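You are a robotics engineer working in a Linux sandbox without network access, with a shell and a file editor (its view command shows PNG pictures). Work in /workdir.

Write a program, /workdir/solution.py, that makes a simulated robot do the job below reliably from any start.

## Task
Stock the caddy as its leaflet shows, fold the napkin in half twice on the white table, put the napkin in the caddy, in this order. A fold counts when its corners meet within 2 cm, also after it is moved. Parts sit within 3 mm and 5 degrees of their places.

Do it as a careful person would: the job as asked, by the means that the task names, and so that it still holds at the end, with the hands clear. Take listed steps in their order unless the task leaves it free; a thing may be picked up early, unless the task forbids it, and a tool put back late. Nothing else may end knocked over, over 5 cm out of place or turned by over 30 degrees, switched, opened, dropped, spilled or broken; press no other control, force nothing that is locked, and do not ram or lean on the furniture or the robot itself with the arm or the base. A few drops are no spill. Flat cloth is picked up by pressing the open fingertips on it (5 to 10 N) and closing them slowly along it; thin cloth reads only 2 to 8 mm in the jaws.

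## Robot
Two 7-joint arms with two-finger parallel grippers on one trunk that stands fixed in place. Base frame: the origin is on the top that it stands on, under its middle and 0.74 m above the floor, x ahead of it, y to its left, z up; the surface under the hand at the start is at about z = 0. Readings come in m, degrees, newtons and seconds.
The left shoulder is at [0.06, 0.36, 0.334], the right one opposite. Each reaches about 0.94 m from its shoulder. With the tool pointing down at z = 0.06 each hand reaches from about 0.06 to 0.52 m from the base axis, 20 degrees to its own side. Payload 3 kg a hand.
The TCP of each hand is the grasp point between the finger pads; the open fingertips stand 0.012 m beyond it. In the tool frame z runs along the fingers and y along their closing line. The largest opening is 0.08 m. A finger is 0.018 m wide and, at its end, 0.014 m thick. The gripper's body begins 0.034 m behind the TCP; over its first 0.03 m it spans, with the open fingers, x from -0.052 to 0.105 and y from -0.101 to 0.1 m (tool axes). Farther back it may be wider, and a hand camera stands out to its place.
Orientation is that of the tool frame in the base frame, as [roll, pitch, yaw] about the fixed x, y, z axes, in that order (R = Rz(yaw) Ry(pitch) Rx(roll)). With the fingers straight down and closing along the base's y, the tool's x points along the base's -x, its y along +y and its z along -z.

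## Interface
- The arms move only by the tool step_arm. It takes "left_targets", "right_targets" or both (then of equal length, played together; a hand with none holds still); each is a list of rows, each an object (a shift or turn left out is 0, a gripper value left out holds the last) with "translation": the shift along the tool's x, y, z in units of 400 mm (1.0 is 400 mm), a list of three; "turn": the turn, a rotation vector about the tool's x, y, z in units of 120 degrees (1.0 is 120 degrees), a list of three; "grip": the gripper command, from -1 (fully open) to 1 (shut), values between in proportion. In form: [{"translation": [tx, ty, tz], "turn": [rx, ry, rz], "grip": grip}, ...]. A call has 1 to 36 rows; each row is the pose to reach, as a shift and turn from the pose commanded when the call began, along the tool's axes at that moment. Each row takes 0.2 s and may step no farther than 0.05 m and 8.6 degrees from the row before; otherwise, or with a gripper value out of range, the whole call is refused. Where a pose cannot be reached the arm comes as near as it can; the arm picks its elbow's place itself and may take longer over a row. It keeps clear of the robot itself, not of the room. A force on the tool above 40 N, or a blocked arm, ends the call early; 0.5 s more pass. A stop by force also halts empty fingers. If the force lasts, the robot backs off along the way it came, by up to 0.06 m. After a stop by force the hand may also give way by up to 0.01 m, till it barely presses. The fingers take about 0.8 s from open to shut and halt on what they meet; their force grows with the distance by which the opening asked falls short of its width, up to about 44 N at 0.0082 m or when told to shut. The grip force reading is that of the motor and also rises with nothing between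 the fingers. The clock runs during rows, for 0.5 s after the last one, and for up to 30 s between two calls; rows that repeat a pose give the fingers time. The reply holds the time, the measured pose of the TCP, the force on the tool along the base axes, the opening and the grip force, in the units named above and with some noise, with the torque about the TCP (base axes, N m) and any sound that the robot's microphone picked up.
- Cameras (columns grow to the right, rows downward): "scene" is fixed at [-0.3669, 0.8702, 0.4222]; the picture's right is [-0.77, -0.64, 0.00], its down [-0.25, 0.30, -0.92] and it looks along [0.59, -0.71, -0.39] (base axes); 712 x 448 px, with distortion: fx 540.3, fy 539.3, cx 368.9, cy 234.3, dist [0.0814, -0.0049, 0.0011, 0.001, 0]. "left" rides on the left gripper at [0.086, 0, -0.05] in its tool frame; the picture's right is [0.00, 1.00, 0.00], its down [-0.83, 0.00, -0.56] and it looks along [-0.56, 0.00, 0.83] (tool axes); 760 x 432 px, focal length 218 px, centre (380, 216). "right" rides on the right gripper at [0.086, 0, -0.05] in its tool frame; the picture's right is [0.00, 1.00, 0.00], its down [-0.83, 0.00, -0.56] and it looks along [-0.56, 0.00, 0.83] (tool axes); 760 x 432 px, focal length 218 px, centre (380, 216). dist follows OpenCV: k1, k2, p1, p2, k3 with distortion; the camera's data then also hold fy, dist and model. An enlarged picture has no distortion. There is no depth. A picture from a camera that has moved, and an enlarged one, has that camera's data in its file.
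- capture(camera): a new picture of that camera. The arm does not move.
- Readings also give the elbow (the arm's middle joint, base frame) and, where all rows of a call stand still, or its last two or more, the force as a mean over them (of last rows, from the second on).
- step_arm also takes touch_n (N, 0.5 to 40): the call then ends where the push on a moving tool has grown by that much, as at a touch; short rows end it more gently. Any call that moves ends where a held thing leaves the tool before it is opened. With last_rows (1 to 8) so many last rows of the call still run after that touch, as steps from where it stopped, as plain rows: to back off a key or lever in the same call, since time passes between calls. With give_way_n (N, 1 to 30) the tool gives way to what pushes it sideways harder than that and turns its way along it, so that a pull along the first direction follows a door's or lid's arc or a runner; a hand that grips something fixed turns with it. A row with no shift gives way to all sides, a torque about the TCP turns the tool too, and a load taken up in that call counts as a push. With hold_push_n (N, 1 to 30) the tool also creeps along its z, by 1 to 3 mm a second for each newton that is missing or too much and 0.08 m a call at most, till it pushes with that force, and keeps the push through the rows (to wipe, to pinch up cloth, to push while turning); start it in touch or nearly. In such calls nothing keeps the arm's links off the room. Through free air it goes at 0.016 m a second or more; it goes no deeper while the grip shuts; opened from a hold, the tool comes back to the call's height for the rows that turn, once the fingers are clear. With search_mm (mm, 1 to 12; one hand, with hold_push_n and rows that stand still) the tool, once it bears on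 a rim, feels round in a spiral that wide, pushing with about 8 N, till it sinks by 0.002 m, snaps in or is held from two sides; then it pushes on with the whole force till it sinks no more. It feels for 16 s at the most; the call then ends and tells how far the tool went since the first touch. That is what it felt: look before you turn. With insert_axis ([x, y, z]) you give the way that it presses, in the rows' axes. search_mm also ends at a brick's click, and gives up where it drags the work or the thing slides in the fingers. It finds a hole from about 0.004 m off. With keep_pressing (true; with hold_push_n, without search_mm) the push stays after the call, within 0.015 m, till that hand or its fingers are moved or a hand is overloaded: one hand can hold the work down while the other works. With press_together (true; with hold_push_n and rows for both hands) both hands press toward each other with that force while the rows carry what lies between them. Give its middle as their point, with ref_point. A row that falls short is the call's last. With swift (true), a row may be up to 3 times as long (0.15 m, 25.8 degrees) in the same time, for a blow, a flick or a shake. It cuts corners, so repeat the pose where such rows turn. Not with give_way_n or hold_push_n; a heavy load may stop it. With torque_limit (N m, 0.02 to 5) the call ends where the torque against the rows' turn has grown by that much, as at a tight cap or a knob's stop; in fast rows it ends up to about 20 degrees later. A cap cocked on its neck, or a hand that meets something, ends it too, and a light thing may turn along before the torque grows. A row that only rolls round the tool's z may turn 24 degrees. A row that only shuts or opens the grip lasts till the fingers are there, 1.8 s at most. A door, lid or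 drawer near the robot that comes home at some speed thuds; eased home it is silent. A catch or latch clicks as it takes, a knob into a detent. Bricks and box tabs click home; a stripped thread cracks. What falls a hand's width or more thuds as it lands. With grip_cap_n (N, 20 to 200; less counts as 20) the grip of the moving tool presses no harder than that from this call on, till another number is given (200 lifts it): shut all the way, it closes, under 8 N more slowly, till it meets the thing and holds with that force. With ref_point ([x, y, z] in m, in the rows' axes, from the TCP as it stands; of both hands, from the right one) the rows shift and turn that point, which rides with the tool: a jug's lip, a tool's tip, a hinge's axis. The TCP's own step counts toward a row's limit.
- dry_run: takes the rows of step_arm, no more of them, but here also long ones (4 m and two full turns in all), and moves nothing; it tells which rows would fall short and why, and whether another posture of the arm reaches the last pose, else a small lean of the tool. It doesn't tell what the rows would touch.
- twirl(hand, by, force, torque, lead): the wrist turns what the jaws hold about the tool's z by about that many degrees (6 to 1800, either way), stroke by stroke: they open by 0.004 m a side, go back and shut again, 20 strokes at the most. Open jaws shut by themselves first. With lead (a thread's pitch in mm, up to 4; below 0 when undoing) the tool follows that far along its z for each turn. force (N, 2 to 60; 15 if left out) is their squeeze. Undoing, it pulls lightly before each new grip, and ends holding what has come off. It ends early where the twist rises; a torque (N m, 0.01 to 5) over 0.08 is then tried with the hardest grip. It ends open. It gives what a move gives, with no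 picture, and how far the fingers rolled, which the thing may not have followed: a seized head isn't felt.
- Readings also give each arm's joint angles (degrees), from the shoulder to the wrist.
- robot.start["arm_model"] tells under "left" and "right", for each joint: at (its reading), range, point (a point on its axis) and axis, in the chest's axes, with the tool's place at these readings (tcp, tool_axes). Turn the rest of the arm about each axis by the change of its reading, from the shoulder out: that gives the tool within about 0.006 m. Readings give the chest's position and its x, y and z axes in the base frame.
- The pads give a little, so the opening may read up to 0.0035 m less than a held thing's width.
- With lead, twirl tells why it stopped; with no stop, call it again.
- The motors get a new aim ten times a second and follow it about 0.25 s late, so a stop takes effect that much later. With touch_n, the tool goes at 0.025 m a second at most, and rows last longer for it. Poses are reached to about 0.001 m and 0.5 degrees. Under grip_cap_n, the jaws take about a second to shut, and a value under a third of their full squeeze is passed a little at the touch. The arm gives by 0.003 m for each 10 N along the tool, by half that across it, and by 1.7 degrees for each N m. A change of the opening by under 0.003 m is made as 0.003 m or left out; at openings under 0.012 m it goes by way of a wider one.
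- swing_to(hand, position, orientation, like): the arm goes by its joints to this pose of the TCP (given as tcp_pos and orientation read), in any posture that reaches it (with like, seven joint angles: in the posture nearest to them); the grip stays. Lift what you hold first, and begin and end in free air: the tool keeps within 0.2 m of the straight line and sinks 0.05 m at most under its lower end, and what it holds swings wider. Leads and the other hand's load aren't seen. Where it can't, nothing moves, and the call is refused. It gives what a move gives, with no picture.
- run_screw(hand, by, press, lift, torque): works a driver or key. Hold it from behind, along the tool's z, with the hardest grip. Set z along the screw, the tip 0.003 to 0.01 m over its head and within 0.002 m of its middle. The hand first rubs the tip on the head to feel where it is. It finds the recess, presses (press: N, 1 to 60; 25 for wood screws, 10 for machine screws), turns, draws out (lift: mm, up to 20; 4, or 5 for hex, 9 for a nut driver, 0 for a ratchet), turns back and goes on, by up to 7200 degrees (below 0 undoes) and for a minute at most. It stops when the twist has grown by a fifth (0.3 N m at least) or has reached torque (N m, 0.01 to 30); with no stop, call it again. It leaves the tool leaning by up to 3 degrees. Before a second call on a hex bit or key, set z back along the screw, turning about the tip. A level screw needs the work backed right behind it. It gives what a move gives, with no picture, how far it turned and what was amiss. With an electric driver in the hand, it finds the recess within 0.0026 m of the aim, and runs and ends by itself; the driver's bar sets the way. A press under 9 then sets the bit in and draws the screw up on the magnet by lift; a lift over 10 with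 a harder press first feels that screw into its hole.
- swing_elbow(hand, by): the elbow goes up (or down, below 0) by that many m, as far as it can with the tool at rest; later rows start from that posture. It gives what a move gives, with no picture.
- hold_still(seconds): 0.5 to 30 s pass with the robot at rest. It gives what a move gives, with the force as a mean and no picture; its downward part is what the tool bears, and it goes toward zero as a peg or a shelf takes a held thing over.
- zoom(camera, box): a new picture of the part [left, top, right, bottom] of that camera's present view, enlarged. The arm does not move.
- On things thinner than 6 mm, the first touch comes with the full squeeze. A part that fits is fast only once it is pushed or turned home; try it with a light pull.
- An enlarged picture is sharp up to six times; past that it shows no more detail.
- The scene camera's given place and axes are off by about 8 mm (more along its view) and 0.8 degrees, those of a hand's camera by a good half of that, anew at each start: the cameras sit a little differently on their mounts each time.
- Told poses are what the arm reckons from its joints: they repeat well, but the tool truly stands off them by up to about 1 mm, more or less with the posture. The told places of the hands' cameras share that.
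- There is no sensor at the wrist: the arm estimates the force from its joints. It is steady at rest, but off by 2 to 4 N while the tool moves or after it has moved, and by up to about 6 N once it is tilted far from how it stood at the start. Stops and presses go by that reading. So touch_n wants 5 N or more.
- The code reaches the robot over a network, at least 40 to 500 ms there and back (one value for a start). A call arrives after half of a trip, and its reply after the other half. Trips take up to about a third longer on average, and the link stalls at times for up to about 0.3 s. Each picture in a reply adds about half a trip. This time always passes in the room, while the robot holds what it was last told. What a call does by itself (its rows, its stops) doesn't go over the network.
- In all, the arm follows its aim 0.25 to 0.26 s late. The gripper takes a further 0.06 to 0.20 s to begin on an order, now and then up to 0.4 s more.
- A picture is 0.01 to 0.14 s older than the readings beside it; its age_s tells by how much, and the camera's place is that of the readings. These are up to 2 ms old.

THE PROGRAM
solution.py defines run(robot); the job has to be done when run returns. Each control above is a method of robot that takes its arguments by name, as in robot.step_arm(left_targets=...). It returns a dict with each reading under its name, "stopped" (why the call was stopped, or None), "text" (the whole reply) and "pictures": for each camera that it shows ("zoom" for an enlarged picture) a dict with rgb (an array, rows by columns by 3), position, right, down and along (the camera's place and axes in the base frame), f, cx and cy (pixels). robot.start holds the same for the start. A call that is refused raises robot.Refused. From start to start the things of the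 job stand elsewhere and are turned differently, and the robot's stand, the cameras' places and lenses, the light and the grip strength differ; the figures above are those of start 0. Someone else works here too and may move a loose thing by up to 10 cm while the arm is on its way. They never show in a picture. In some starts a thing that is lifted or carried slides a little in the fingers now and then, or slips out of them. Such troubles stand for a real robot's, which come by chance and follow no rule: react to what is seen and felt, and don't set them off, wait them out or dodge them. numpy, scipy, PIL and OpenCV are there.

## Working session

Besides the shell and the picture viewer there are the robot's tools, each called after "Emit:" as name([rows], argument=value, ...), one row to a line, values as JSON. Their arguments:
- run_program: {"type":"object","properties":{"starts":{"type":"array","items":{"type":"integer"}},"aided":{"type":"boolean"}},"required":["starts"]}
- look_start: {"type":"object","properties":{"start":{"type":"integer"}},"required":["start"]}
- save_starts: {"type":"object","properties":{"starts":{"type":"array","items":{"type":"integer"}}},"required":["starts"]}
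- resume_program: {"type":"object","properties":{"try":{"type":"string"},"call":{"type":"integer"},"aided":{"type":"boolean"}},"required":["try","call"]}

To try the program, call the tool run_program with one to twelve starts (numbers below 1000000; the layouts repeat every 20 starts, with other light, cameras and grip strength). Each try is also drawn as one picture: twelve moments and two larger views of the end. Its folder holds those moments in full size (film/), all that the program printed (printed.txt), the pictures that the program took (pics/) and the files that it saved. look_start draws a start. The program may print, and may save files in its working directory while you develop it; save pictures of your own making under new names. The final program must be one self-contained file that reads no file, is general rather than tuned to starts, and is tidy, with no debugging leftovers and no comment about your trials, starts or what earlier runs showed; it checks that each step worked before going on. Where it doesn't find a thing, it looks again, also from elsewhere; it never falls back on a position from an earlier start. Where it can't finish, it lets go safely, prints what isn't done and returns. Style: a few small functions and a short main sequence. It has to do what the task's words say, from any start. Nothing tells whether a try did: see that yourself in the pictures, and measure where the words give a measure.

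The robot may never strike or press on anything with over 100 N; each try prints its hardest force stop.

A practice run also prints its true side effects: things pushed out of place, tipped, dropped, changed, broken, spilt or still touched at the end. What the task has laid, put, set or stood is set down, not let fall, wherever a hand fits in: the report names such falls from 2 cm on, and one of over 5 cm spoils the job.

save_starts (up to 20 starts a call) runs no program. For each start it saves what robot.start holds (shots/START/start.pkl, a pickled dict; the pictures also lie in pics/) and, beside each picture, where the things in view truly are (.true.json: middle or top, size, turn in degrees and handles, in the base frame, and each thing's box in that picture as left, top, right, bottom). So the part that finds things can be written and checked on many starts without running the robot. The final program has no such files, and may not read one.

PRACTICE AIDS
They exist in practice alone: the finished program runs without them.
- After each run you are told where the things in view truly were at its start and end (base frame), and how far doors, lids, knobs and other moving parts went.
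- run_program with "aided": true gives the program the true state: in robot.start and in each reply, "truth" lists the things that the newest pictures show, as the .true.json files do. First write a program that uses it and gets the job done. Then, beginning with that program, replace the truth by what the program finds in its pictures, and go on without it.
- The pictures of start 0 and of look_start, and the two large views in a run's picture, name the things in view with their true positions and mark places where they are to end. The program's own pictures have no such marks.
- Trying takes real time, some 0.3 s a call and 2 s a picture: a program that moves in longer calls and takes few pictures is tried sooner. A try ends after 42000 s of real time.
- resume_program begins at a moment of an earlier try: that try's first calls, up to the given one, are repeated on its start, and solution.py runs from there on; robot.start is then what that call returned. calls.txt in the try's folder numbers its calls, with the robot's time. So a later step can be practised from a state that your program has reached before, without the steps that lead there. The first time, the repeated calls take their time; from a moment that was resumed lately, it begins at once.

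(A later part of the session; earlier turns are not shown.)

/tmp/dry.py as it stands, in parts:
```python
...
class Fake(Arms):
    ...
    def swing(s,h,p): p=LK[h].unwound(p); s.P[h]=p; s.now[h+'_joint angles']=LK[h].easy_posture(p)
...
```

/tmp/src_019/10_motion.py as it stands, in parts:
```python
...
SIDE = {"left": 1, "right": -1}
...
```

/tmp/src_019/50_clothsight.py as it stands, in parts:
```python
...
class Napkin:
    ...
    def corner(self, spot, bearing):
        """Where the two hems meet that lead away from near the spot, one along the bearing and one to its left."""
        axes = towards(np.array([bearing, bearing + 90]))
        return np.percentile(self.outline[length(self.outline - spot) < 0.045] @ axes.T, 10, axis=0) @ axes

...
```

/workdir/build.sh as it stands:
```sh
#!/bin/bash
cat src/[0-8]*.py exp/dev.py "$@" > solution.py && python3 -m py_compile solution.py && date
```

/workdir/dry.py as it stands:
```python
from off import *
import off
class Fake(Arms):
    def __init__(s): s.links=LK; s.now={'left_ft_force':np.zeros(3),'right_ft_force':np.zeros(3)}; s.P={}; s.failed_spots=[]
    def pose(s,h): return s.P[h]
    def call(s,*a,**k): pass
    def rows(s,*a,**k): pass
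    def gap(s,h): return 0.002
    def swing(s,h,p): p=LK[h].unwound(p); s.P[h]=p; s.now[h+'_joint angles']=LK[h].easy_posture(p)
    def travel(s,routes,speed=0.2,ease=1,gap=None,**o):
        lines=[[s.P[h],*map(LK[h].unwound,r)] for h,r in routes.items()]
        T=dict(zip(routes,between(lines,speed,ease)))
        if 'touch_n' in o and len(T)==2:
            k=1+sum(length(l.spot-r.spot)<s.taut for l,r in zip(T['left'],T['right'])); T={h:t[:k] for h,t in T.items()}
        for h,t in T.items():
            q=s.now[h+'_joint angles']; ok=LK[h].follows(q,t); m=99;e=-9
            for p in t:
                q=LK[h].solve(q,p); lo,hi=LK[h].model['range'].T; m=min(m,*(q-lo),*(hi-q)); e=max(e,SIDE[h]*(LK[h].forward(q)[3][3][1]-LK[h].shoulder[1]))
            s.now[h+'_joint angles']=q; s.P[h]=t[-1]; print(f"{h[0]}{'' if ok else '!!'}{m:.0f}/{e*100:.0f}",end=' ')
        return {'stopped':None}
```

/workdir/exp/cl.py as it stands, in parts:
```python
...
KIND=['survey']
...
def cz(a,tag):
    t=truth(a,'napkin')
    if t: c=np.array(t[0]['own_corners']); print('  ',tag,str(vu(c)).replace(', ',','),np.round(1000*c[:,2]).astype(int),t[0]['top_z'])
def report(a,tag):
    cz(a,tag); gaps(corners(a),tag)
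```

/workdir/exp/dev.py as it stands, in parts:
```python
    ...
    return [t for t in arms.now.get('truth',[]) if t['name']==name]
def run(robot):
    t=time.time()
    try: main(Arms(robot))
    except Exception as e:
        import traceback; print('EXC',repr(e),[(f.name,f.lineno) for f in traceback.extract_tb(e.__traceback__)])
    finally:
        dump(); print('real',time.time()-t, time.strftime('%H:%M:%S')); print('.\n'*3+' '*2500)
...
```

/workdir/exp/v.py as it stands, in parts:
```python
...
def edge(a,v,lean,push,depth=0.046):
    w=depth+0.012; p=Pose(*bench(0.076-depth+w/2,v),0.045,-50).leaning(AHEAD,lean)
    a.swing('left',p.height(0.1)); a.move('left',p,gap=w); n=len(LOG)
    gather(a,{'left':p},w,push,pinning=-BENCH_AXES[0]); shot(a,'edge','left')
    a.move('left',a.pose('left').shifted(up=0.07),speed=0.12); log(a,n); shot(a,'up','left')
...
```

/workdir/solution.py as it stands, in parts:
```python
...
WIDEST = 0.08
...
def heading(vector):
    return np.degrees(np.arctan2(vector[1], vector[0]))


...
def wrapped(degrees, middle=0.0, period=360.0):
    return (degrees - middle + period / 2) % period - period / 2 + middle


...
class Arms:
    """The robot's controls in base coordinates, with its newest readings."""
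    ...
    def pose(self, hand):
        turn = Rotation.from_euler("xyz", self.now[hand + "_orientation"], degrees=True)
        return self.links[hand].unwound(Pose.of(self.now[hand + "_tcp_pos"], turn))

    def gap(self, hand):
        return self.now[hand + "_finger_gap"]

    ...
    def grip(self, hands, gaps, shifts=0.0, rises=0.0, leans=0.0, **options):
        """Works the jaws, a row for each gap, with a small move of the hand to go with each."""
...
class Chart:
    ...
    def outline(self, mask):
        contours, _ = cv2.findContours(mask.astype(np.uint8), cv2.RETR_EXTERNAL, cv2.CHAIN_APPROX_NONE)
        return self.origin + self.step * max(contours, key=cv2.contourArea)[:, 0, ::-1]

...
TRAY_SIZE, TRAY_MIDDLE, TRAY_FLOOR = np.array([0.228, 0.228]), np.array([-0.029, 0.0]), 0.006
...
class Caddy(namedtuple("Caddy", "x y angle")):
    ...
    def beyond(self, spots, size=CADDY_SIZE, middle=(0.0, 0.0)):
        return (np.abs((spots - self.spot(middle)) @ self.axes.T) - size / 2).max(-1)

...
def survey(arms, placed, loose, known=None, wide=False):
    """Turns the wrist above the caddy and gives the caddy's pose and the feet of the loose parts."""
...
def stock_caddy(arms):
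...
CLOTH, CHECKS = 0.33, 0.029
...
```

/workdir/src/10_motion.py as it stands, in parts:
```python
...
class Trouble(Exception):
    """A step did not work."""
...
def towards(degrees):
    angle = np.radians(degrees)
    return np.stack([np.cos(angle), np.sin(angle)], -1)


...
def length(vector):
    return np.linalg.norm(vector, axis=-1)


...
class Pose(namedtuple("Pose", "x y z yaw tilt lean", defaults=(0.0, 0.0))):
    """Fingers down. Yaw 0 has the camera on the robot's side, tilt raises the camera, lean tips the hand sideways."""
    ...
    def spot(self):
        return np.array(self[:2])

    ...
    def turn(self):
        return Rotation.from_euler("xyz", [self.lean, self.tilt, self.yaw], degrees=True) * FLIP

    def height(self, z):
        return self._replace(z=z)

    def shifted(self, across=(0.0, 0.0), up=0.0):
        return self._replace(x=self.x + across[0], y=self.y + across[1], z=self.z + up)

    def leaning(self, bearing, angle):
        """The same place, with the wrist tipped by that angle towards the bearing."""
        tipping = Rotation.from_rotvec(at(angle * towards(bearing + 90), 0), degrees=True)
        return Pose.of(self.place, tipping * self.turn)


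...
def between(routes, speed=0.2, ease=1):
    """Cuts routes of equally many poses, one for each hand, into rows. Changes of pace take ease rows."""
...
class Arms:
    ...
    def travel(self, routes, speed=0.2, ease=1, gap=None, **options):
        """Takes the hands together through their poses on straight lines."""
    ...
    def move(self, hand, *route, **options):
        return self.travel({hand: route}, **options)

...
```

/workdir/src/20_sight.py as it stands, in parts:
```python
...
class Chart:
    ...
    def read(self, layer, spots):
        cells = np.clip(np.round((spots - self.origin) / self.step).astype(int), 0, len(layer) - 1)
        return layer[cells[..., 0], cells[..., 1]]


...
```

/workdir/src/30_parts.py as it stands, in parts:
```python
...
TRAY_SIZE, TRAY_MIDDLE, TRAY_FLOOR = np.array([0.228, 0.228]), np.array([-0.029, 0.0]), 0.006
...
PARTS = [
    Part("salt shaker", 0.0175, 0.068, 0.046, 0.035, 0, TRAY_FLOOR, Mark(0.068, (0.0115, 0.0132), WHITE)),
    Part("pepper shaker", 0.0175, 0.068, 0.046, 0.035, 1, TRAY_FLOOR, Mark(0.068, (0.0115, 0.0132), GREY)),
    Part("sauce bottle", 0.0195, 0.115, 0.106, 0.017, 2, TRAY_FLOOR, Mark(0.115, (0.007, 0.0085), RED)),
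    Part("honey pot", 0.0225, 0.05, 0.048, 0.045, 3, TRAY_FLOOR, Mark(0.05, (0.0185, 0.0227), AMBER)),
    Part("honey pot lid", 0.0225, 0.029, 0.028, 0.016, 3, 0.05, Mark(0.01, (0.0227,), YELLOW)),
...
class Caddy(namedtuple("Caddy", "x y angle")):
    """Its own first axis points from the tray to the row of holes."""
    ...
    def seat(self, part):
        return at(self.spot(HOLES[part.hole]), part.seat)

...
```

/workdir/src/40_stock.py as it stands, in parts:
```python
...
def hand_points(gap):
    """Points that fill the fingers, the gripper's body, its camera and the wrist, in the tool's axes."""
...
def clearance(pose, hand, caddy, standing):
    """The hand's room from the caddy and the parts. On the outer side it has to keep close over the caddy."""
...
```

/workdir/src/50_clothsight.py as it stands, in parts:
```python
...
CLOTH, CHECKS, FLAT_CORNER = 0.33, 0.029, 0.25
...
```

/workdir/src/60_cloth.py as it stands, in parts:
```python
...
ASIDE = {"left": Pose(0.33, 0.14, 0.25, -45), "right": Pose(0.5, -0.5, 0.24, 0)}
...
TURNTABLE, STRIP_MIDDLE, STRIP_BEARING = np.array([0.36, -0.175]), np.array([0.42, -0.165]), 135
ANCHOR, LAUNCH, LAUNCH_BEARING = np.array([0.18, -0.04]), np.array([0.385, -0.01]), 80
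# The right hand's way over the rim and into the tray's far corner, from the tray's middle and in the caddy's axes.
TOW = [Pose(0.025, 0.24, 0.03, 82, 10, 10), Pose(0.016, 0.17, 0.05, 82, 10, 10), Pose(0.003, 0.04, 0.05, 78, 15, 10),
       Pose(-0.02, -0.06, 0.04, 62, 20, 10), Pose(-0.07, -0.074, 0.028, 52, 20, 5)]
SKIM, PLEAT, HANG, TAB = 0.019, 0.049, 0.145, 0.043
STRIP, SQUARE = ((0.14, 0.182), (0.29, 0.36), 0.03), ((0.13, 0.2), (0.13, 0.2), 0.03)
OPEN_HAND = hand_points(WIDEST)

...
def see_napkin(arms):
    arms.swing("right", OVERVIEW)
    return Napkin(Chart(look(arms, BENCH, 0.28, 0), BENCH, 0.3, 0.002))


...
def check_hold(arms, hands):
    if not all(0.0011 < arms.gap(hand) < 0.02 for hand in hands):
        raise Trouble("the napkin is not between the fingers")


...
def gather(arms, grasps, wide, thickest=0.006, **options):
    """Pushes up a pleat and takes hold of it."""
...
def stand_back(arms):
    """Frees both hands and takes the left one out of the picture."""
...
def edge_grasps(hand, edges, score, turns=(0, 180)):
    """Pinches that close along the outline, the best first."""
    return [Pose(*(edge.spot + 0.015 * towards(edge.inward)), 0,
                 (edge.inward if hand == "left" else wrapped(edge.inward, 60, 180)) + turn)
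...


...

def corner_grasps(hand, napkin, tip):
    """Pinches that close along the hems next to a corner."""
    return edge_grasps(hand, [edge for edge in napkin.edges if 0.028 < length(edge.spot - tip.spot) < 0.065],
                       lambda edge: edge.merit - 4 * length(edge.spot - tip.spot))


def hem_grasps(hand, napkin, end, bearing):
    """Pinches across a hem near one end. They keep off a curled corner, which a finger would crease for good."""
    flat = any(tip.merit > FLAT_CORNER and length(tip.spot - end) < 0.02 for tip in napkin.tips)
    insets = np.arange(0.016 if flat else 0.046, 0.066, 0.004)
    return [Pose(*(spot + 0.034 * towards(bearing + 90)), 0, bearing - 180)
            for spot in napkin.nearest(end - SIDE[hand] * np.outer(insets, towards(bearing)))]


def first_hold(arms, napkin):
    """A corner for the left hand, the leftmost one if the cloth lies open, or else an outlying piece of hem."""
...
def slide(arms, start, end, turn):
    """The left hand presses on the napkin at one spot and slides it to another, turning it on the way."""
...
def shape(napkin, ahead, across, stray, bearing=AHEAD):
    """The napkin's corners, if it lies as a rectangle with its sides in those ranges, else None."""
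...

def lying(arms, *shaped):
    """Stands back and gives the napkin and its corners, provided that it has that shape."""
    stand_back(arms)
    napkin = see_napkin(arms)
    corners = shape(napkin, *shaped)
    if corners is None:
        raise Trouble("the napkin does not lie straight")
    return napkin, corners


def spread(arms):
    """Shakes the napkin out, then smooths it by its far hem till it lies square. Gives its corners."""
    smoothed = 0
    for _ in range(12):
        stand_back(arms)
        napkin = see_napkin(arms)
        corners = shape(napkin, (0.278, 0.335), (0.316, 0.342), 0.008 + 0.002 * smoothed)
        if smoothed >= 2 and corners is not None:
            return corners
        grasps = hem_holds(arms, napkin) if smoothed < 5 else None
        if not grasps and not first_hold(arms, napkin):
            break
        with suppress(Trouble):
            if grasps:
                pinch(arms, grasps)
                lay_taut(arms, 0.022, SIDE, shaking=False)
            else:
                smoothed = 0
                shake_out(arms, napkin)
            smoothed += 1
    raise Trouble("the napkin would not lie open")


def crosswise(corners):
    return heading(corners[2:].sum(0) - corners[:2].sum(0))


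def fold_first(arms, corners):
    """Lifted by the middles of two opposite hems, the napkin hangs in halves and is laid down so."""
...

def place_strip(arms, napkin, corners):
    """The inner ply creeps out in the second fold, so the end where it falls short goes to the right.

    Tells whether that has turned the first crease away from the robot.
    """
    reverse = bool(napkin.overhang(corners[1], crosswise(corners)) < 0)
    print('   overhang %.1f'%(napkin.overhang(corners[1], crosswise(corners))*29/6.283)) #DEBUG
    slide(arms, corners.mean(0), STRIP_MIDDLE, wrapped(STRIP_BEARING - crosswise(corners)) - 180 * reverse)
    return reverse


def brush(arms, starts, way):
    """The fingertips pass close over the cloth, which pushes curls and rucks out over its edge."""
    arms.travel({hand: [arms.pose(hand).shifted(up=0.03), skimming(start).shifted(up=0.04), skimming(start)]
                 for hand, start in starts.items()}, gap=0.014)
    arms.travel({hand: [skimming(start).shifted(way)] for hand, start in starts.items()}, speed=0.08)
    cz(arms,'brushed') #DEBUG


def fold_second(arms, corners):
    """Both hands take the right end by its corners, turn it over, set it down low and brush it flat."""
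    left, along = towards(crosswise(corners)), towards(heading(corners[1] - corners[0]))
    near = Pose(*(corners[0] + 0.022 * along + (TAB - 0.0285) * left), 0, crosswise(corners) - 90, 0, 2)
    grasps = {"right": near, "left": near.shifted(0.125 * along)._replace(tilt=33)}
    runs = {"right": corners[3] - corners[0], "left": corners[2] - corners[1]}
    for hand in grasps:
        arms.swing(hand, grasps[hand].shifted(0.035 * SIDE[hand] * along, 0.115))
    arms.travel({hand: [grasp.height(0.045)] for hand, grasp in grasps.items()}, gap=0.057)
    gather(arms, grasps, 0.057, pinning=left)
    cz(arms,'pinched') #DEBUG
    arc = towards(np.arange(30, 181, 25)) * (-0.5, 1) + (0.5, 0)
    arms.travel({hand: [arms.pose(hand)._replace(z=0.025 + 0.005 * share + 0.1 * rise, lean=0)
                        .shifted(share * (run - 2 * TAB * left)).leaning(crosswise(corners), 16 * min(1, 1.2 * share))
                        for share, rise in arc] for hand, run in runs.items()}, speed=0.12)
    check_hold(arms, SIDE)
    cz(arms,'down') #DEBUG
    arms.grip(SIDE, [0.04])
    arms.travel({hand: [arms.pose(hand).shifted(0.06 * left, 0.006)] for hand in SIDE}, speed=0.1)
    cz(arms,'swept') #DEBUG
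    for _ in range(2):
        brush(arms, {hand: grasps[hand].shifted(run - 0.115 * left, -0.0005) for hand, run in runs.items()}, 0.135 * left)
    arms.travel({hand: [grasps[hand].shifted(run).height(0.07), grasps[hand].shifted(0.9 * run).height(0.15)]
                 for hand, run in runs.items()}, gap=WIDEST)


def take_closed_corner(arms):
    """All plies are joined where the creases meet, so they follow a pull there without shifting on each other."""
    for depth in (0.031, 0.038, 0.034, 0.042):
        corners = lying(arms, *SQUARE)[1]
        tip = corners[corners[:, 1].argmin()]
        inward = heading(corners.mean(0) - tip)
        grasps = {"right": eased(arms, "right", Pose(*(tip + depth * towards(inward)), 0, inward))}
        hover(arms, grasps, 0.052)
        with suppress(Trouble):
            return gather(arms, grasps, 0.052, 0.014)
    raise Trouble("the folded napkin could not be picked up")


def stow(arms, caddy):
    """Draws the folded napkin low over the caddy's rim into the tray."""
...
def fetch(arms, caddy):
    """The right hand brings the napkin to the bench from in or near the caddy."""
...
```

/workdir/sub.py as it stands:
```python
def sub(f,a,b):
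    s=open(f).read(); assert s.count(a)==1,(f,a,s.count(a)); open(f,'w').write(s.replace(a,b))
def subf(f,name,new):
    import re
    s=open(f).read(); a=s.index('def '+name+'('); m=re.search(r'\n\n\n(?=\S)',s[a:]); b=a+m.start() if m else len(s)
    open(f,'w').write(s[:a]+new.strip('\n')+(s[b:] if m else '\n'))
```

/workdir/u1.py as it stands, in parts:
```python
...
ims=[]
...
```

View /workdir/view/m.jpg

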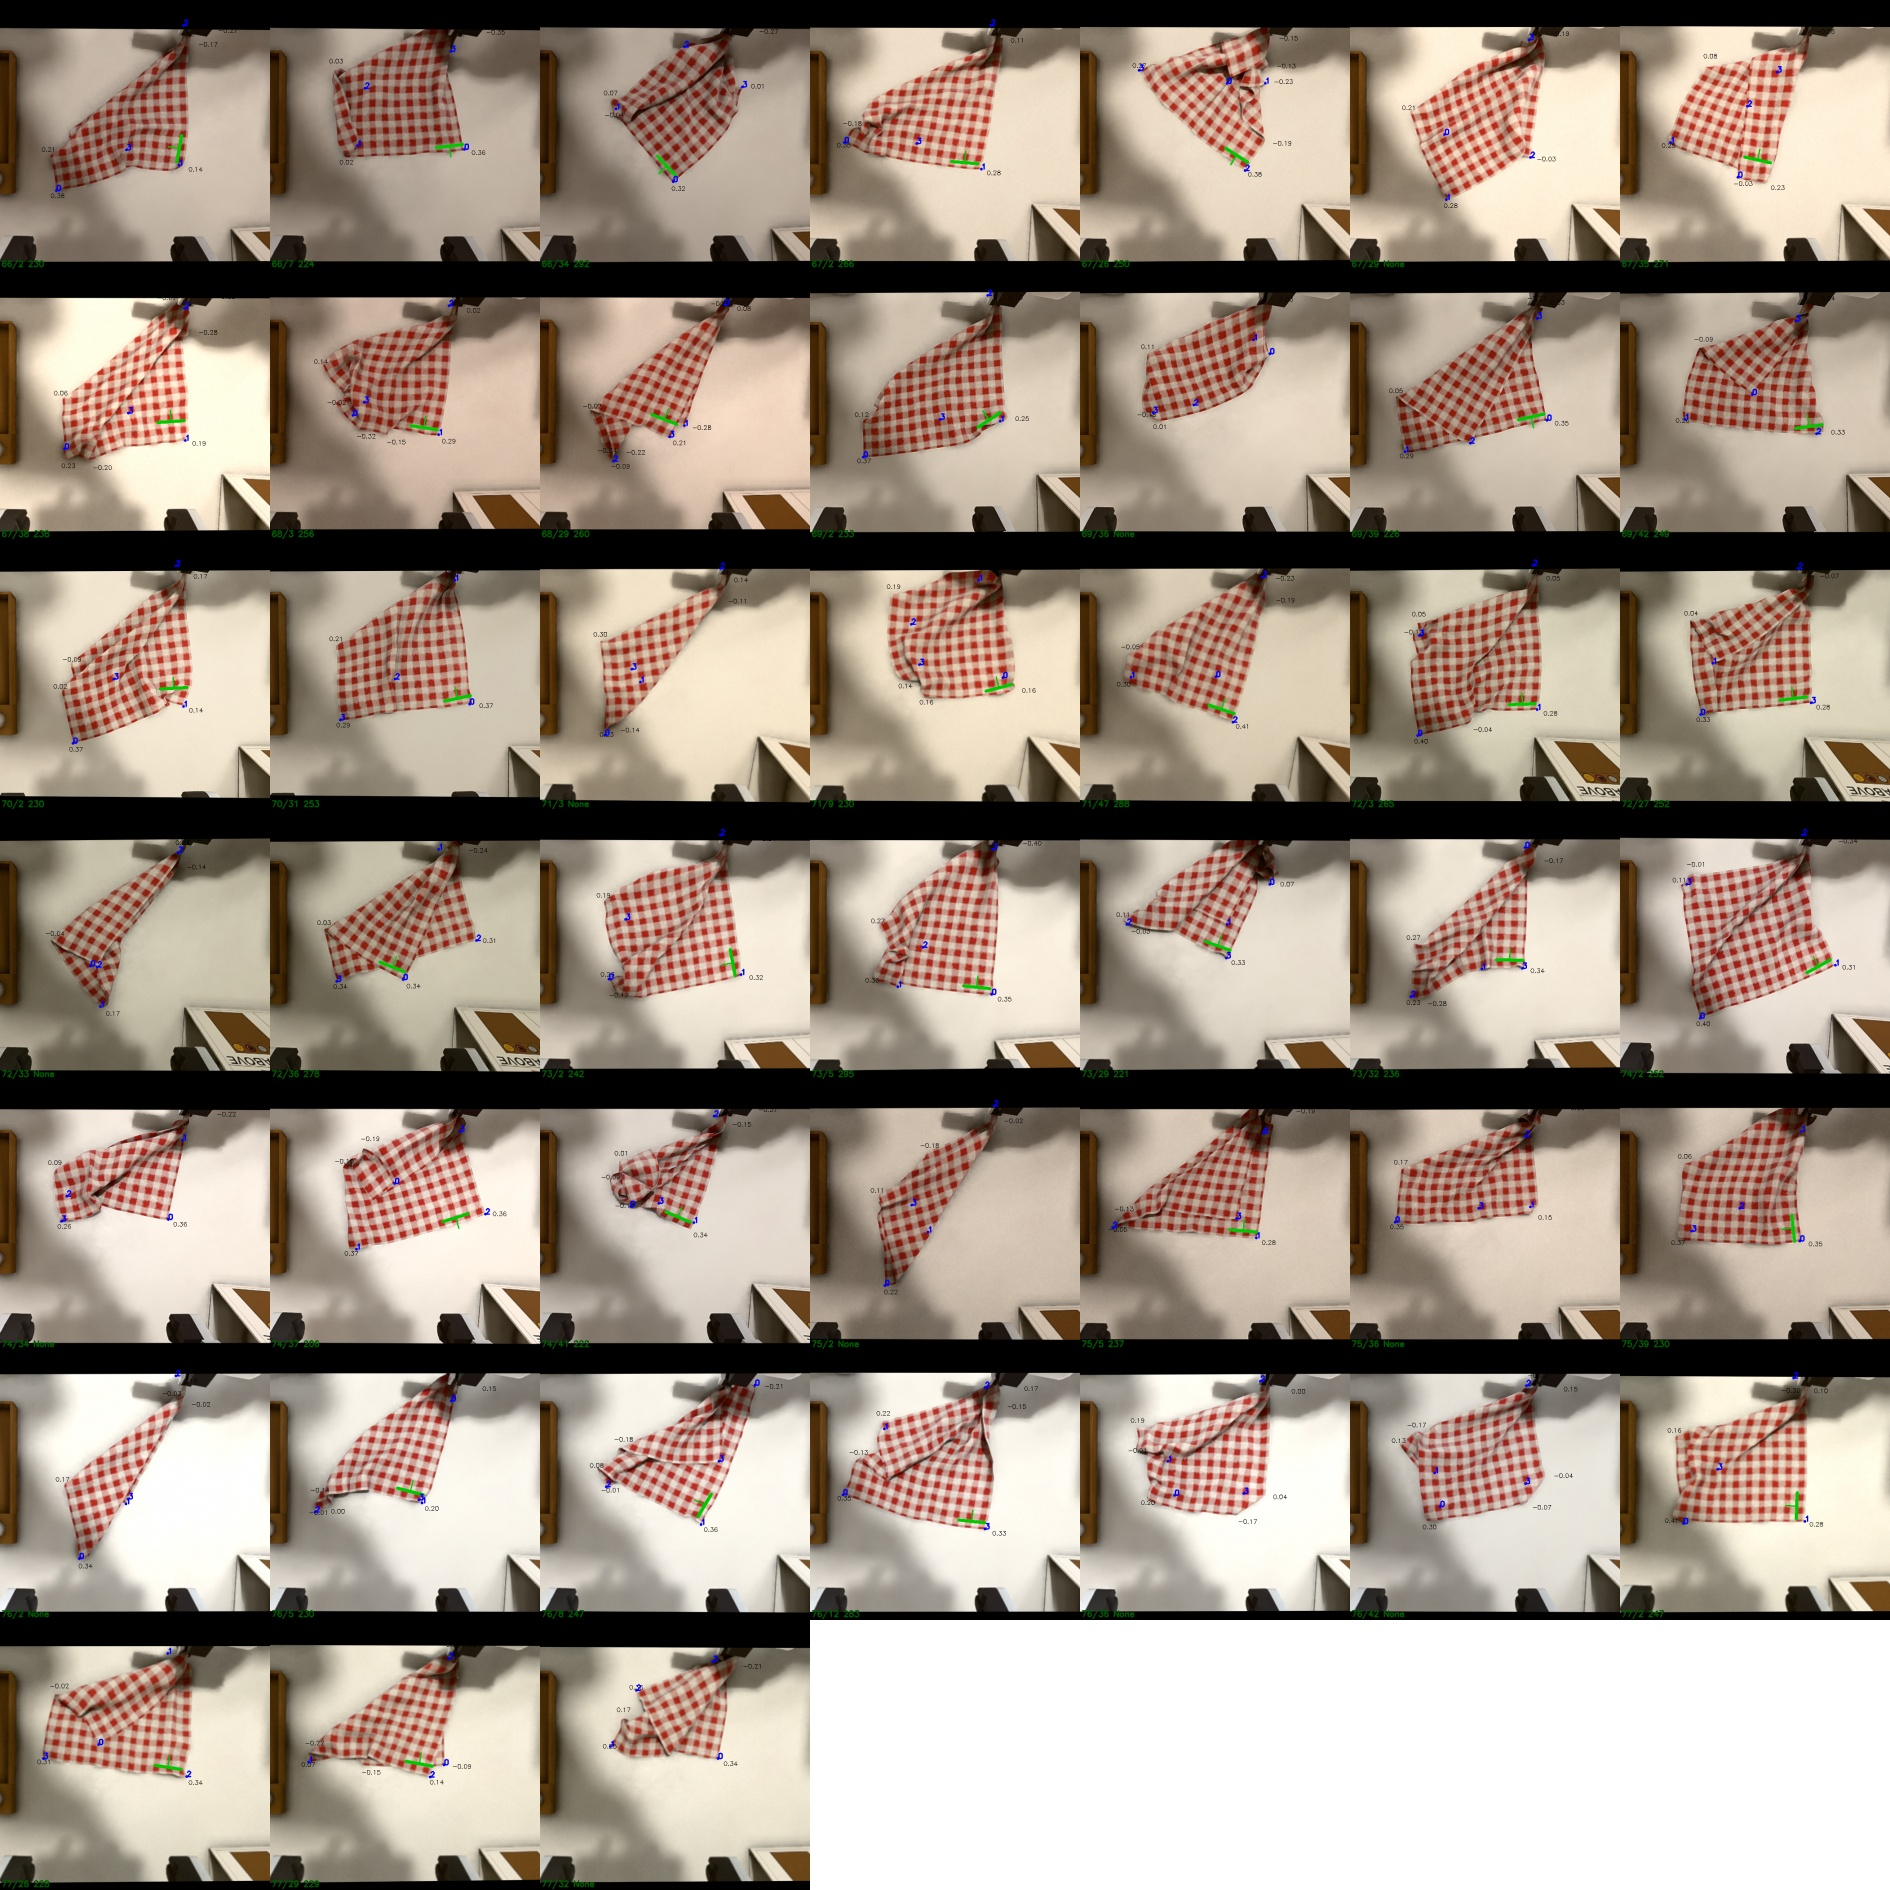

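```bash
cd /workdir && cat > /tmp/ed2.py <<'E'
import sys; sys.path.insert(0,'/workdir')
from sub import *
f='src/60_cloth.py'
subf(f,'corner_grasps','''
def corner_grasps(hand, napkin, tip):
    """Pinches along the hems next to a corner. They keep off a curled one, which a finger would crease for good."""
    least = 0.028 if tip.merit > FLAT_CORNER else 0.065
    return edge_grasps(hand, [edge for edge in napkin.edges if 0 < length(edge.spot - tip.spot) - least < 0.037],
                       lambda edge: edge.merit - 4 * length(edge.spot - tip.spot))
''')
sub(f,'"""Pinches across a hem near one end. They keep off a curled corner, which a finger would crease for good."""','"""Pinches across a hem near one end, and likewise farther off a curled corner."""')
sub(f,'''        if smoothed >= 2 and corners is not None:
            return corners
''','''        if smoothed >= 2 and corners is not None and skew(corners) < 0.004 * smoothed - 0.005:
            return corners
''')
sub(f,'''def lying(arms, *shaped):
    """Stands back and gives the napkin and its corners, provided that it has that shape."""
    stand_back(arms)
    napkin = see_napkin(arms)
    corners = shape(napkin, *shaped)
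    if corners is None:
        raise Trouble("the napkin does not lie straight")
    return napkin, corners
''','''def lying(arms, *shaped):
    """Stands back and gives the napkin's corners, provided that it has that shape."""
    stand_back(arms)
    corners = shape(see_napkin(arms), *shaped)
    if corners is None:
        raise Trouble("the napkin does not lie straight")
    return corners


def skew(corners):
    """Above zero, the cloth is sheared the way that adds to the creep of the inner plies in the second fold."""
    return length(corners[1] - corners[3]) - length(corners[0] - corners[2])
''')
s=open(f).read(); a=s.index('def place_strip'); b=s.index('def brush'); open(f,'w').write(s[:a]+s[b:])
sub(f,'corners = lying(arms, *SQUARE)[1]','corners = lying(arms, *SQUARE)')
sub(f,'''.shifted(share * (run - 2 * TAB * left)).leaning''','''.shifted(share * (run - 2 * TAB * left + 0.002 * left + 0.004 * along)).leaning''')
sub(f,'''[grasps[hand].shifted(run).height(0.07), grasps[hand].shifted(0.9 * run).height(0.15)]''','''[grasps[hand].shifted(run).height(0.06), grasps[hand].shifted(0.7 * run).height(0.15)]''')
sub(f,'''TOW = [Pose(0.025, 0.24, 0.03, 82, 10, 10), Pose(0.016, 0.17, 0.05, 82, 10, 10), Pose(0.003, 0.04, 0.05, 78, 15, 10),
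       Pose(-0.02, -0.06, 0.04, 62, 20, 10), Pose(-0.07, -0.074, 0.028, 52, 20, 5)]''',
'''TOW = [Pose(0.03, 0.24, 0.03, 82, 10, 10), Pose(0.025, 0.17, 0.05, 82, 10, 10), Pose(0.018, 0.04, 0.05, 78, 15, 10),
       Pose(0.0, -0.064, 0.04, 62, 20, 10), Pose(-0.052, -0.076, 0.028, 52, 20, 5)]''')
E
python3 /tmp/ed2.py; cat > /tmp/c1.py <<'E'
import sys; sys.path.insert(0,'/workdir')
from dry import *
c=Caddy(0.357,-0.52,0.); standing={p:c.seat(p) for p in PARTS}
for name,T in (('old',[Pose(0.025, 0.24, 0.03, 82, 10, 10), Pose(0.016, 0.17, 0.05, 82, 10, 10), Pose(0.003, 0.04, 0.05, 78, 15, 10),Pose(-0.02, -0.06, 0.04, 62, 20, 10), Pose(-0.07, -0.074, 0.028, 52, 20, 5)]),('new',TOW)):
    route=[Pose(*c.spot(TRAY_MIDDLE + p.spot), p.z, c.angle + p.yaw, *p[4:]) for p in T]
    tr=between([route],0.1)[0]
    def room(p,g):
        pts=p.place+p.turn.apply(hand_points(g)); return min(np.maximum(length(pts[:,:2]-f[:2])-q.radius,pts[:,2]-f[2]-q.height).min() for q,f in standing.items())
    print(name,[round(1000*room(p,0.012)) for p in tr], round(1000*room(tr[-1],0.04)), 'ymin',min((p.place+p.turn.apply(hand_points(0.04)))[:,1].min() for p in tr))
E
python3 /tmp/c1.py; grep -h "^CADDY" runs/108_*/printed.txt | cut -c1-110; python3 u1.py 108 tray 0 0.19
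```

```text
old [81, 65, 50, 36, 23, 16, 15, 13, 11, 12, 17, 15, 17, 18, 14, 20, 24, 37, 55, 74] 74 ymin -0.675975185502061
new [79, 63, 46, 31, 16, 8, 5, 3, 0, 2, 5, 2, 6, 1, -4, 5, 7, 20, 36, 57] 57 ymin -0.677975185502061
CADDY Caddy(x=np.float64(0.3567171809835711), y=np.float64(-0.518893173206555), angle=np.float64(-0.6510946186
CADDY Caddy(x=np.float64(0.3580480157708189), y=np.float64(-0.5177021700978623), angle=np.float64(-0.545228841
CADDY Caddy(x=np.float64(0.35725279455246917), y=np.float64(-0.5188530279222657), angle=np.float64(-0.84011874
CADDY Caddy(x=np.float64(0.35784175463703144), y=np.float64(-0.5189105428830312), angle=np.float64(-0.16262933
CADDY Caddy(x=np.float64(0.3550564044258316), y=np.float64(-0.5174624821597084), angle=np.float64(0.3166219834
CADDY Caddy(x=np.float64(0.35716097904855115), y=np.float64(-0.5171564504473442), angle=np.float64(0.226546420
CADDY Caddy(x=np.float64(0.35739455062901576), y=np.float64(-0.5174996437326482), angle=np.float64(-0.34912746
CADDY Caddy(x=np.float64(0.35736815098609803), y=np.float64(-0.5181083099428888), angle=np.float64(-0.56717757
CADDY Caddy(x=np.float64(0.3572066878056005), y=np.float64(-0.5182188490578691), angle=np.float64(-0.488213226
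CADDY Caddy(x=np.float64(0.35597348609108864), y=np.float64(-0.5178892002787452), angle=np.float64(-0.84929722
CADDY Caddy(x=np.float64(0.3570750424927909), y=np.float64(-0.5183866413734327), angle=np.float64(-0.115324425
CADDY Caddy(x=np.float64(0.3565734936090846), y=np.float64(-0.517244620889138), angle=np.float64(-0.5045525996
CADDY Caddy(x=np.float64(0.3571262587747519), y=np.float64(-0.5202920494464417), angle=np.float64(-0.413237463
```

View /workdir/view/m.jpg

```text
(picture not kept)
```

```bash
cd /workdir && cat > /tmp/c1.py <<'E'
import sys; sys.path.insert(0,'/workdir')
from dry import *
c=Caddy(0.357,-0.518,0.); standing={p:c.seat(p) for p in PARTS}
def room(p,g):
    pts=p.place+p.turn.apply(hand_points(g)); return min(np.maximum(length(pts[:,:2]-f[:2])-q.radius,pts[:,2]-f[2]-q.height).min() for q,f in standing.items())
for l in (10,16,20,24):
    T=[Pose(0.03, 0.24, 0.03, 82, 10, 10), Pose(0.025, 0.17, 0.05, 82, 10, l), Pose(0.016, 0.04, 0.05, 76, 15, l),Pose(-0.004, -0.062, 0.04, 60, 20, l-3), Pose(-0.054, -0.076, 0.028, 50, 20, 5)]
    route=[Pose(*c.spot(TRAY_MIDDLE + p.spot), p.z, c.angle + p.yaw, *p[4:]) for p in T]
    tr=between([route],0.1)[0]
    print(l,[round(1000*room(p,0.012)) for p in tr], round(1000*room(tr[-1],0.04)), 'ymin',min((p.place+p.turn.apply(hand_points(0.04)))[:,1].min() for p in tr))
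    print('   caddy',[round(1000*clearance(p,hand_points(0.012),c,{})) for p in tr])
    a=Fake(); a.swing('right',Pose(0.365,-0.095,0.025,80,12)); a.move('right',*route,speed=0.07); print()
E
python3 /tmp/c1.py; grep -h -A1 "^TIME" runs/108_*/printed.txt | grep TIME | cut -c1-100
```

```text
10 [79, 63, 46, 31, 16, 8, 6, 4, 1, 5, 6, 3, 8, 5, 1, 10, 13, 25, 40, 60] 60 ymin -0.6756068082298657
   caddy [61, 44, 42, 36, 17, 13, 11, 13, 26, 36, 36, 34, 33, 32, 31, 29, 15, 13, 10, 7]
r8/6 
16 [79, 62, 45, 29, 12, 3, 1, -1, -4, 3, 1, -2, 1, -3, -5, 11, 8, 22, 39, 60] 60 ymin -0.6756068082298657
   caddy [61, 43, 35, 35, 17, 11, 9, 13, 25, 25, 25, 24, 22, 21, 20, 19, 13, 11, 9, 7]
r12/6 
20 [78, 61, 44, 27, 9, 1, -1, -4, -8, 1, -2, -4, -4, -8, -6, 8, 3, 17, 38, 60] 60 ymin -0.6756068082298657
   caddy [60, 42, 30, 27, 17, 10, 8, 13, 18, 18, 18, 17, 15, 14, 13, 12, 11, 9, 9, 7]
r12/6 
24 [78, 60, 43, 25, 6, -3, -6, -8, -11, -1, -5, -8, -8, -12, -5, 3, -1, 10, 26, 43, 60] 60 ymin -0.6756068082298657
   caddy [60, 41, 25, 22, 17, 9, 7, 12, 11, 11, 11, 9, 8, 7, 6, 8, 9, 8, 8, 8, 7]
r12/6 
TIME 936.4 None
TIME 614.2 [-0.0172 -0.0425 -0.0258  0.0103]
TIME 693.0 None
TIME 655.1 [-0.014  -0.0415 -0.0249  0.0027]
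TIME 642.1 [-0.0107 -0.046  -0.0262  0.0101]
TIME 854.3 [-0.0219 -0.0232 -0.0427 -0.0101]
TIME 775.7 [ 0.0013 -0.053  -0.0222  0.0056]
TIME 645.9 [-0.0118 -0.0345 -0.0275 -0.0024]
TIME 1101.2 [-0.0154 -0.0408 -0.0208  0.0091]
TIME 674.6 [-0.0117 -0.0429 -0.0218  0.0072]
TIME 777.6 [-0.0083 -0.0324 -0.0311 -0.0207]
TIME 856.7 [-0.0073 -0.042  -0.0225  0.0091]
TIME 732.7 [-0.0058 -0.0317 -0.0419 -0.0019]
```

```bash
cd /workdir && sed -i 's/for l in (10,16,20,24):/for l in (6,3,0,-4):/; s/60, 20, l-3)/60, 20, l)/' /tmp/c1.py && python3 /tmp/c1.py
```

```text
6 [80, 64, 48, 33, 18, 11, 9, 6, 3, 7, 9, 6, 13, 9, 3, 10, 14, 26, 41, 60] 60 ymin -0.6756068082298657
   caddy [62, 45, 47, 36, 17, 14, 12, 14, 26, 40, 43, 41, 38, 36, 34, 31, 16, 13, 11, 7]
r7/6 
3 [80, 64, 49, 34, 20, 12, 11, 8, 5, 9, 12, 9, 14, 14, 8, 11, 18, 28, 41, 60] 60 ymin -0.6756068082298657
   caddy [62, 45, 50, 36, 17, 15, 13, 14, 26, 40, 48, 46, 44, 41, 39, 32, 17, 14, 11, 7]
r6/6 
0 [80, 65, 50, 36, 22, 15, 12, 10, 7, 10, 13, 11, 16, 19, 13, 13, 21, 30, 42, 60] 60 ymin -0.6756068082298657
   caddy [62, 48, 54, 36, 18, 16, 14, 14, 25, 40, 50, 51, 49, 46, 44, 33, 19, 15, 12, 7]
r6/6 
-4 [81, 66, 52, 39, 25, 17, 16, 13, 10, 12, 16, 13, 18, 22, 19, 18, 26, 33, 44, 60] 60 ymin -0.6756068082298657
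   caddy [63, 51, 54, 37, 19, 15, 13, 13, 25, 38, 46, 44, 42, 40, 38, 35, 21, 17, 12, 7]
r6/7 
```

```bash
cd /workdir && cat > /tmp/ed3.py <<'E'
import sys; sys.path.insert(0,'/workdir')
from sub import *
f='src/60_cloth.py'
sub(f,'''TOW = [Pose(0.03, 0.24, 0.03, 82, 10, 10), Pose(0.025, 0.17, 0.05, 82, 10, 10), Pose(0.018, 0.04, 0.05, 78, 15, 10),
       Pose(0.0, -0.064, 0.04, 62, 20, 10), Pose(-0.052, -0.076, 0.028, 52, 20, 5)]''',
'''TOW = [Pose(0.03, 0.24, 0.03, 82, 10, 8), Pose(0.024, 0.17, 0.05, 82, 10), Pose(0.014, 0.04, 0.05, 76, 15),
       Pose(-0.004, -0.062, 0.04, 60, 20), Pose(-0.054, -0.076, 0.028, 50, 20, 5)]''')
sub(f,'''STRIP, SQUARE = ((0.14, 0.182), (0.29, 0.36), 0.03), ((0.13, 0.2), (0.13, 0.2), 0.03)
''','''# The ranges of the sides, and how far the outline may stray from them, after each fold and in the tray.
STRIP, SQUARE = ((0.155, 0.176), (0.31, 0.35), 0.016), ((0.152, 0.18), (0.152, 0.18), 0.018)
STOWED = (0.135, 0.19), (0.135, 0.19), 0.04
PATIENCE = 1500
''')
sub(f,'''        if not grasps and not first_hold(arms, napkin):
            break
''','''        if not grasps and (arms.now["time_s"] > PATIENCE or not first_hold(arms, napkin)):
            break
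''')
E
python3 /tmp/ed3.py
cat > src/90_main.py <<'E'


# ---------------------------------------------------------------- the job

def fold_napkin(arms):
    """Leaves the napkin folded twice, with the corner where its creases meet turned towards the caddy."""
    fold_first(arms, spread(arms))
    corners = lying(arms, *STRIP)
    slide(arms, corners.mean(0), STRIP_MIDDLE, wrapped(STRIP_BEARING - crosswise(corners)))
    fold_second(arms, lying(arms, *STRIP))
    corners = lying(arms, *SQUARE)
    slide(arms, corners.mean(0), LAUNCH, wrapped(LAUNCH_BEARING - heading(corners.mean(0) - corners[0])))
    stand_back(arms)


def check_tray(arms, caddy):
    corners = shape(see_tray(arms, caddy), *STOWED, caddy.angle)
    if corners is None or caddy.beyond(corners, TRAY_SIZE, TRAY_MIDDLE).max() > 0.015:
        raise Trouble("the napkin does not lie neatly in the tray")


def withdraw(arms):
    """Frees the hands. By the caddy, the right one rises straight and clear of the bottles before it opens wide."""
    if arms.pose("right").y < -0.3 and arms.pose("right").z < 0.2 and arms.gap("left") > 0.03:
        arms.grip(["right"], [max(arms.gap("right"), 0.04)])
        arms.move("right", arms.pose("right").height(0.22))
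    stand_back(arms)


def bring_back(arms, caddy):
    """Gets the napkin onto the bench again. If it does not show there, it is looked for by the caddy."""
    withdraw(arms)
    with suppress(Trouble):
        if see_napkin(arms).outline[:, 1].min() > -0.38:
            return
    fetch(arms, caddy)


def serve_napkin(arms, caddy):
    for tries_left in range(9, -1, -1):
        try:
            fold_napkin(arms)
            caddy = survey(arms, PARTS, [], caddy)[0]
            stow(arms, caddy)
            return check_tray(arms, caddy)
        except Trouble:
            if not tries_left or arms.now["time_s"] > PATIENCE:
                raise
        with suppress(Trouble):
            bring_back(arms, caddy)


def run(robot):
    arms, undone = Arms(robot), "the caddy is not fully stocked, and the napkin is neither folded nor put in"
    try:
        arms.swing("left", ASIDE["left"])
        caddy = stock_caddy(arms)
        undone = "the napkin does not lie folded twice in the caddy"
        arms.move("right", arms.pose("right").height(0.22), gap=WIDEST)
        serve_napkin(arms, caddy)
        print("Done: the caddy is stocked and the folded napkin lies in it.")
    except Trouble as trouble:
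        with suppress(Trouble):
            withdraw(arms)
        print(f"Not done: {undone}, because {trouble}.")
E
cat > exp/e27.py <<'E'
def main(a):
    global CAP
    CAP=1100
    _run(a.robot)
def tag(name,before,after=None):
    f=globals()[name]
    def g(a,*x,**k):
        old=KIND[0]; KIND[0]=before or old
        try: r=f(a,*x,**k)
        except Trouble: KIND[0]='retry' if before!='survey' else old; raise
        KIND[0]=after or old
        if name=='stock_caddy': print('MOUNT',a.mount.round(5).tolist(),a.now['time_s'])
        if name=='check_tray': print('TIME',a.now['time_s'])
        return r
    globals()[name]=g
tag('stock_caddy','survey','spread'); tag('spread','spread','spread'); tag('fold_first',None,'fold1'); tag('fold_second',None,'fold2'); tag('survey','survey'); tag('stow','fold3','tray'); tag('check_tray','tray'); tag('bring_back','fetch')
_see=see_napkin
def see_napkin(a):
    n=_see(a); print("   A%.2f"%(n.area/CLOTH**2),a.now['time_s'])
    if KIND[0]!='spread': report(a,KIND[0])
    return n
_tray=see_tray
def see_tray(a,c):
    n=_tray(a,c); report(a,'TRAY'); return n
E
sed -i 's/^def run(robot):/_run=globals().get("run")\ndef run(robot):/' exp/dev.py
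sed -i 's/src\/\[0-8\]\*\.py/src\/[0-9]*.py/' build.sh
cat > final.sh <<'E'
#!/bin/bash
cat src/[0-9]*.py | grep -v '#DEBUG' > solution.py && python3 -m py_compile solution.py && python3 names.py solution.py; wc -l solution.py; awk 'length>120' solution.py; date
E
chmod +x final.sh; ./final.sh; ./build.sh exp/mounts.py exp/cl.py exp/e27.py; python3 names.py solution.py; cat names.py
```

```text
1321 solution.py
BOUNDS = np.float32([(0.12, -0.2), (0.3, -0.4), (0.78, -0.4), (0.78, -0.06), (0.54, -0.045), (0.54, 0.165), (0.12, 0.165)])
                        .shifted(share * (run - 2 * TAB * left + 0.002 * left + 0.004 * along)).leaning(crosswise(corners), 16 * min(1, 1.2 * share))
        brush(arms, {hand: grasps[hand].shifted(run - 0.115 * left, -0.0005) for hand, run in runs.items()}, 0.135 * left)
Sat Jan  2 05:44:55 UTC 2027
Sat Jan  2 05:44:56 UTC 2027
unused draglay; unused begin; import sys,dis,builtins,types
src=open(sys.argv[1]).read(); g={}; code=compile(src,'s','exec'); exec(code,g)
def walk(c):
    for i in dis.get_instructions(c):
        if i.opname=='LOAD_GLOBAL' and i.argval not in g and not hasattr(builtins,i.argval): print('undefined',i.argval,c.co_name)
    for k in c.co_consts:
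        if isinstance(k,types.CodeType): walk(k)
walk(code)
import re
for n in g:
    if not n.startswith('__') and len(re.findall(r'\b'+n+r'\b',src))==1: print('unused',n,end='; ')
```

```bash
cd /workdir && cat > /tmp/ed4.py <<'E'
import sys; sys.path.insert(0,'/workdir')
from sub import *
f='src/60_cloth.py'
sub('src/90_main.py','''    if arms.pose("right").y < -0.3 and arms.pose("right").z < 0.2 and arms.gap("left") > 0.03:
        arms.grip(["right"], [max(arms.gap("right"), 0.04)])
        arms.move("right", arms.pose("right").height(0.22))
''','''    right = arms.pose("right")
    if right.y < -0.3 and arms.gap("left") > 0.03:
        arms.grip(["right"], [max(arms.gap("right"), 0.04)])
        arms.move("right", right.height(max(right.z, 0.22)))
''')
sub(f,'''BOUNDS = np.float32([(0.12, -0.2), (0.3, -0.4), (0.78, -0.4), (0.78, -0.06), (0.54, -0.045), (0.54, 0.165), (0.12, 0.165)])''',
'''BOUNDS = np.float32([(0.12, -0.2), (0.3, -0.4), (0.78, -0.4), (0.78, -0.06), (0.54, -0.045), (0.54, 0.165),
                     (0.12, 0.165)])''')
subf(f,'fold_second','''
def turn_end_over(arms, runs, bearing):
    """Takes the held end through an arc, each hand by its run, and leans the hands so that the hem falls ahead."""
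    arc = towards(np.arange(30, 181, 25)) * (-0.5, 1) + (0.5, 0)
    arms.travel({hand: [arms.pose(hand)._replace(z=0.025 + 0.005 * share + 0.1 * rise, lean=0).shifted(share * run)
                        .leaning(bearing, 16 * min(1, 1.2 * share)) for share, rise in arc]
                 for hand, run in runs.items()}, speed=0.12)
    check_hold(arms, SIDE)
    cz(arms,'down') #DEBUG
    arms.grip(SIDE, [0.04])
    arms.travel({hand: [arms.pose(hand).shifted(0.06 * towards(bearing), 0.006)] for hand in SIDE}, speed=0.1)
    cz(arms,'swept') #DEBUG


def fold_second(arms, corners):
    """Both hands take the right end by its corners, turn it over, set it down low and brush it flat."""
    bearing = crosswise(corners)
    left, along = towards(bearing), towards(heading(corners[1] - corners[0]))
    near = Pose(*(corners[0] + 0.022 * along + (TAB - 0.0285) * left), 0, bearing - 90, 0, 2)
    grasps = {"right": near, "left": near.shifted(0.125 * along)._replace(tilt=33)}
    runs = {"right": corners[3] - corners[0], "left": corners[2] - corners[1]}
    for hand in grasps:
        arms.swing(hand, grasps[hand].shifted(0.035 * SIDE[hand] * along, 0.115))
    arms.travel({hand: [grasp.height(0.045)] for hand, grasp in grasps.items()}, gap=0.057)
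    gather(arms, grasps, 0.057, pinning=left)
    cz(arms,'pinched') #DEBUG
    turn_end_over(arms, {hand: run + (0.002 - 2 * TAB) * left + 0.004 * along for hand, run in runs.items()}, bearing)
    ends = {hand: grasps[hand].shifted(run) for hand, run in runs.items()}
    for _ in range(2):
        brush(arms, {hand: end.shifted(-0.115 * left, -0.0005) for hand, end in ends.items()}, 0.135 * left)
    arms.travel({hand: [end.height(0.06), end.shifted(-0.1 * left).height(0.15)] for hand, end in ends.items()},
                gap=WIDEST)
''')
E
python3 /tmp/ed4.py; ./final.sh; ./build.sh exp/mounts.py exp/cl.py exp/e27.py; rm -rf src_bak_ctx21; cp -r src src_bak_ctx21
```

```text
1330 solution.py
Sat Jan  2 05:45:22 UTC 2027
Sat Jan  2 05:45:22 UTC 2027
```

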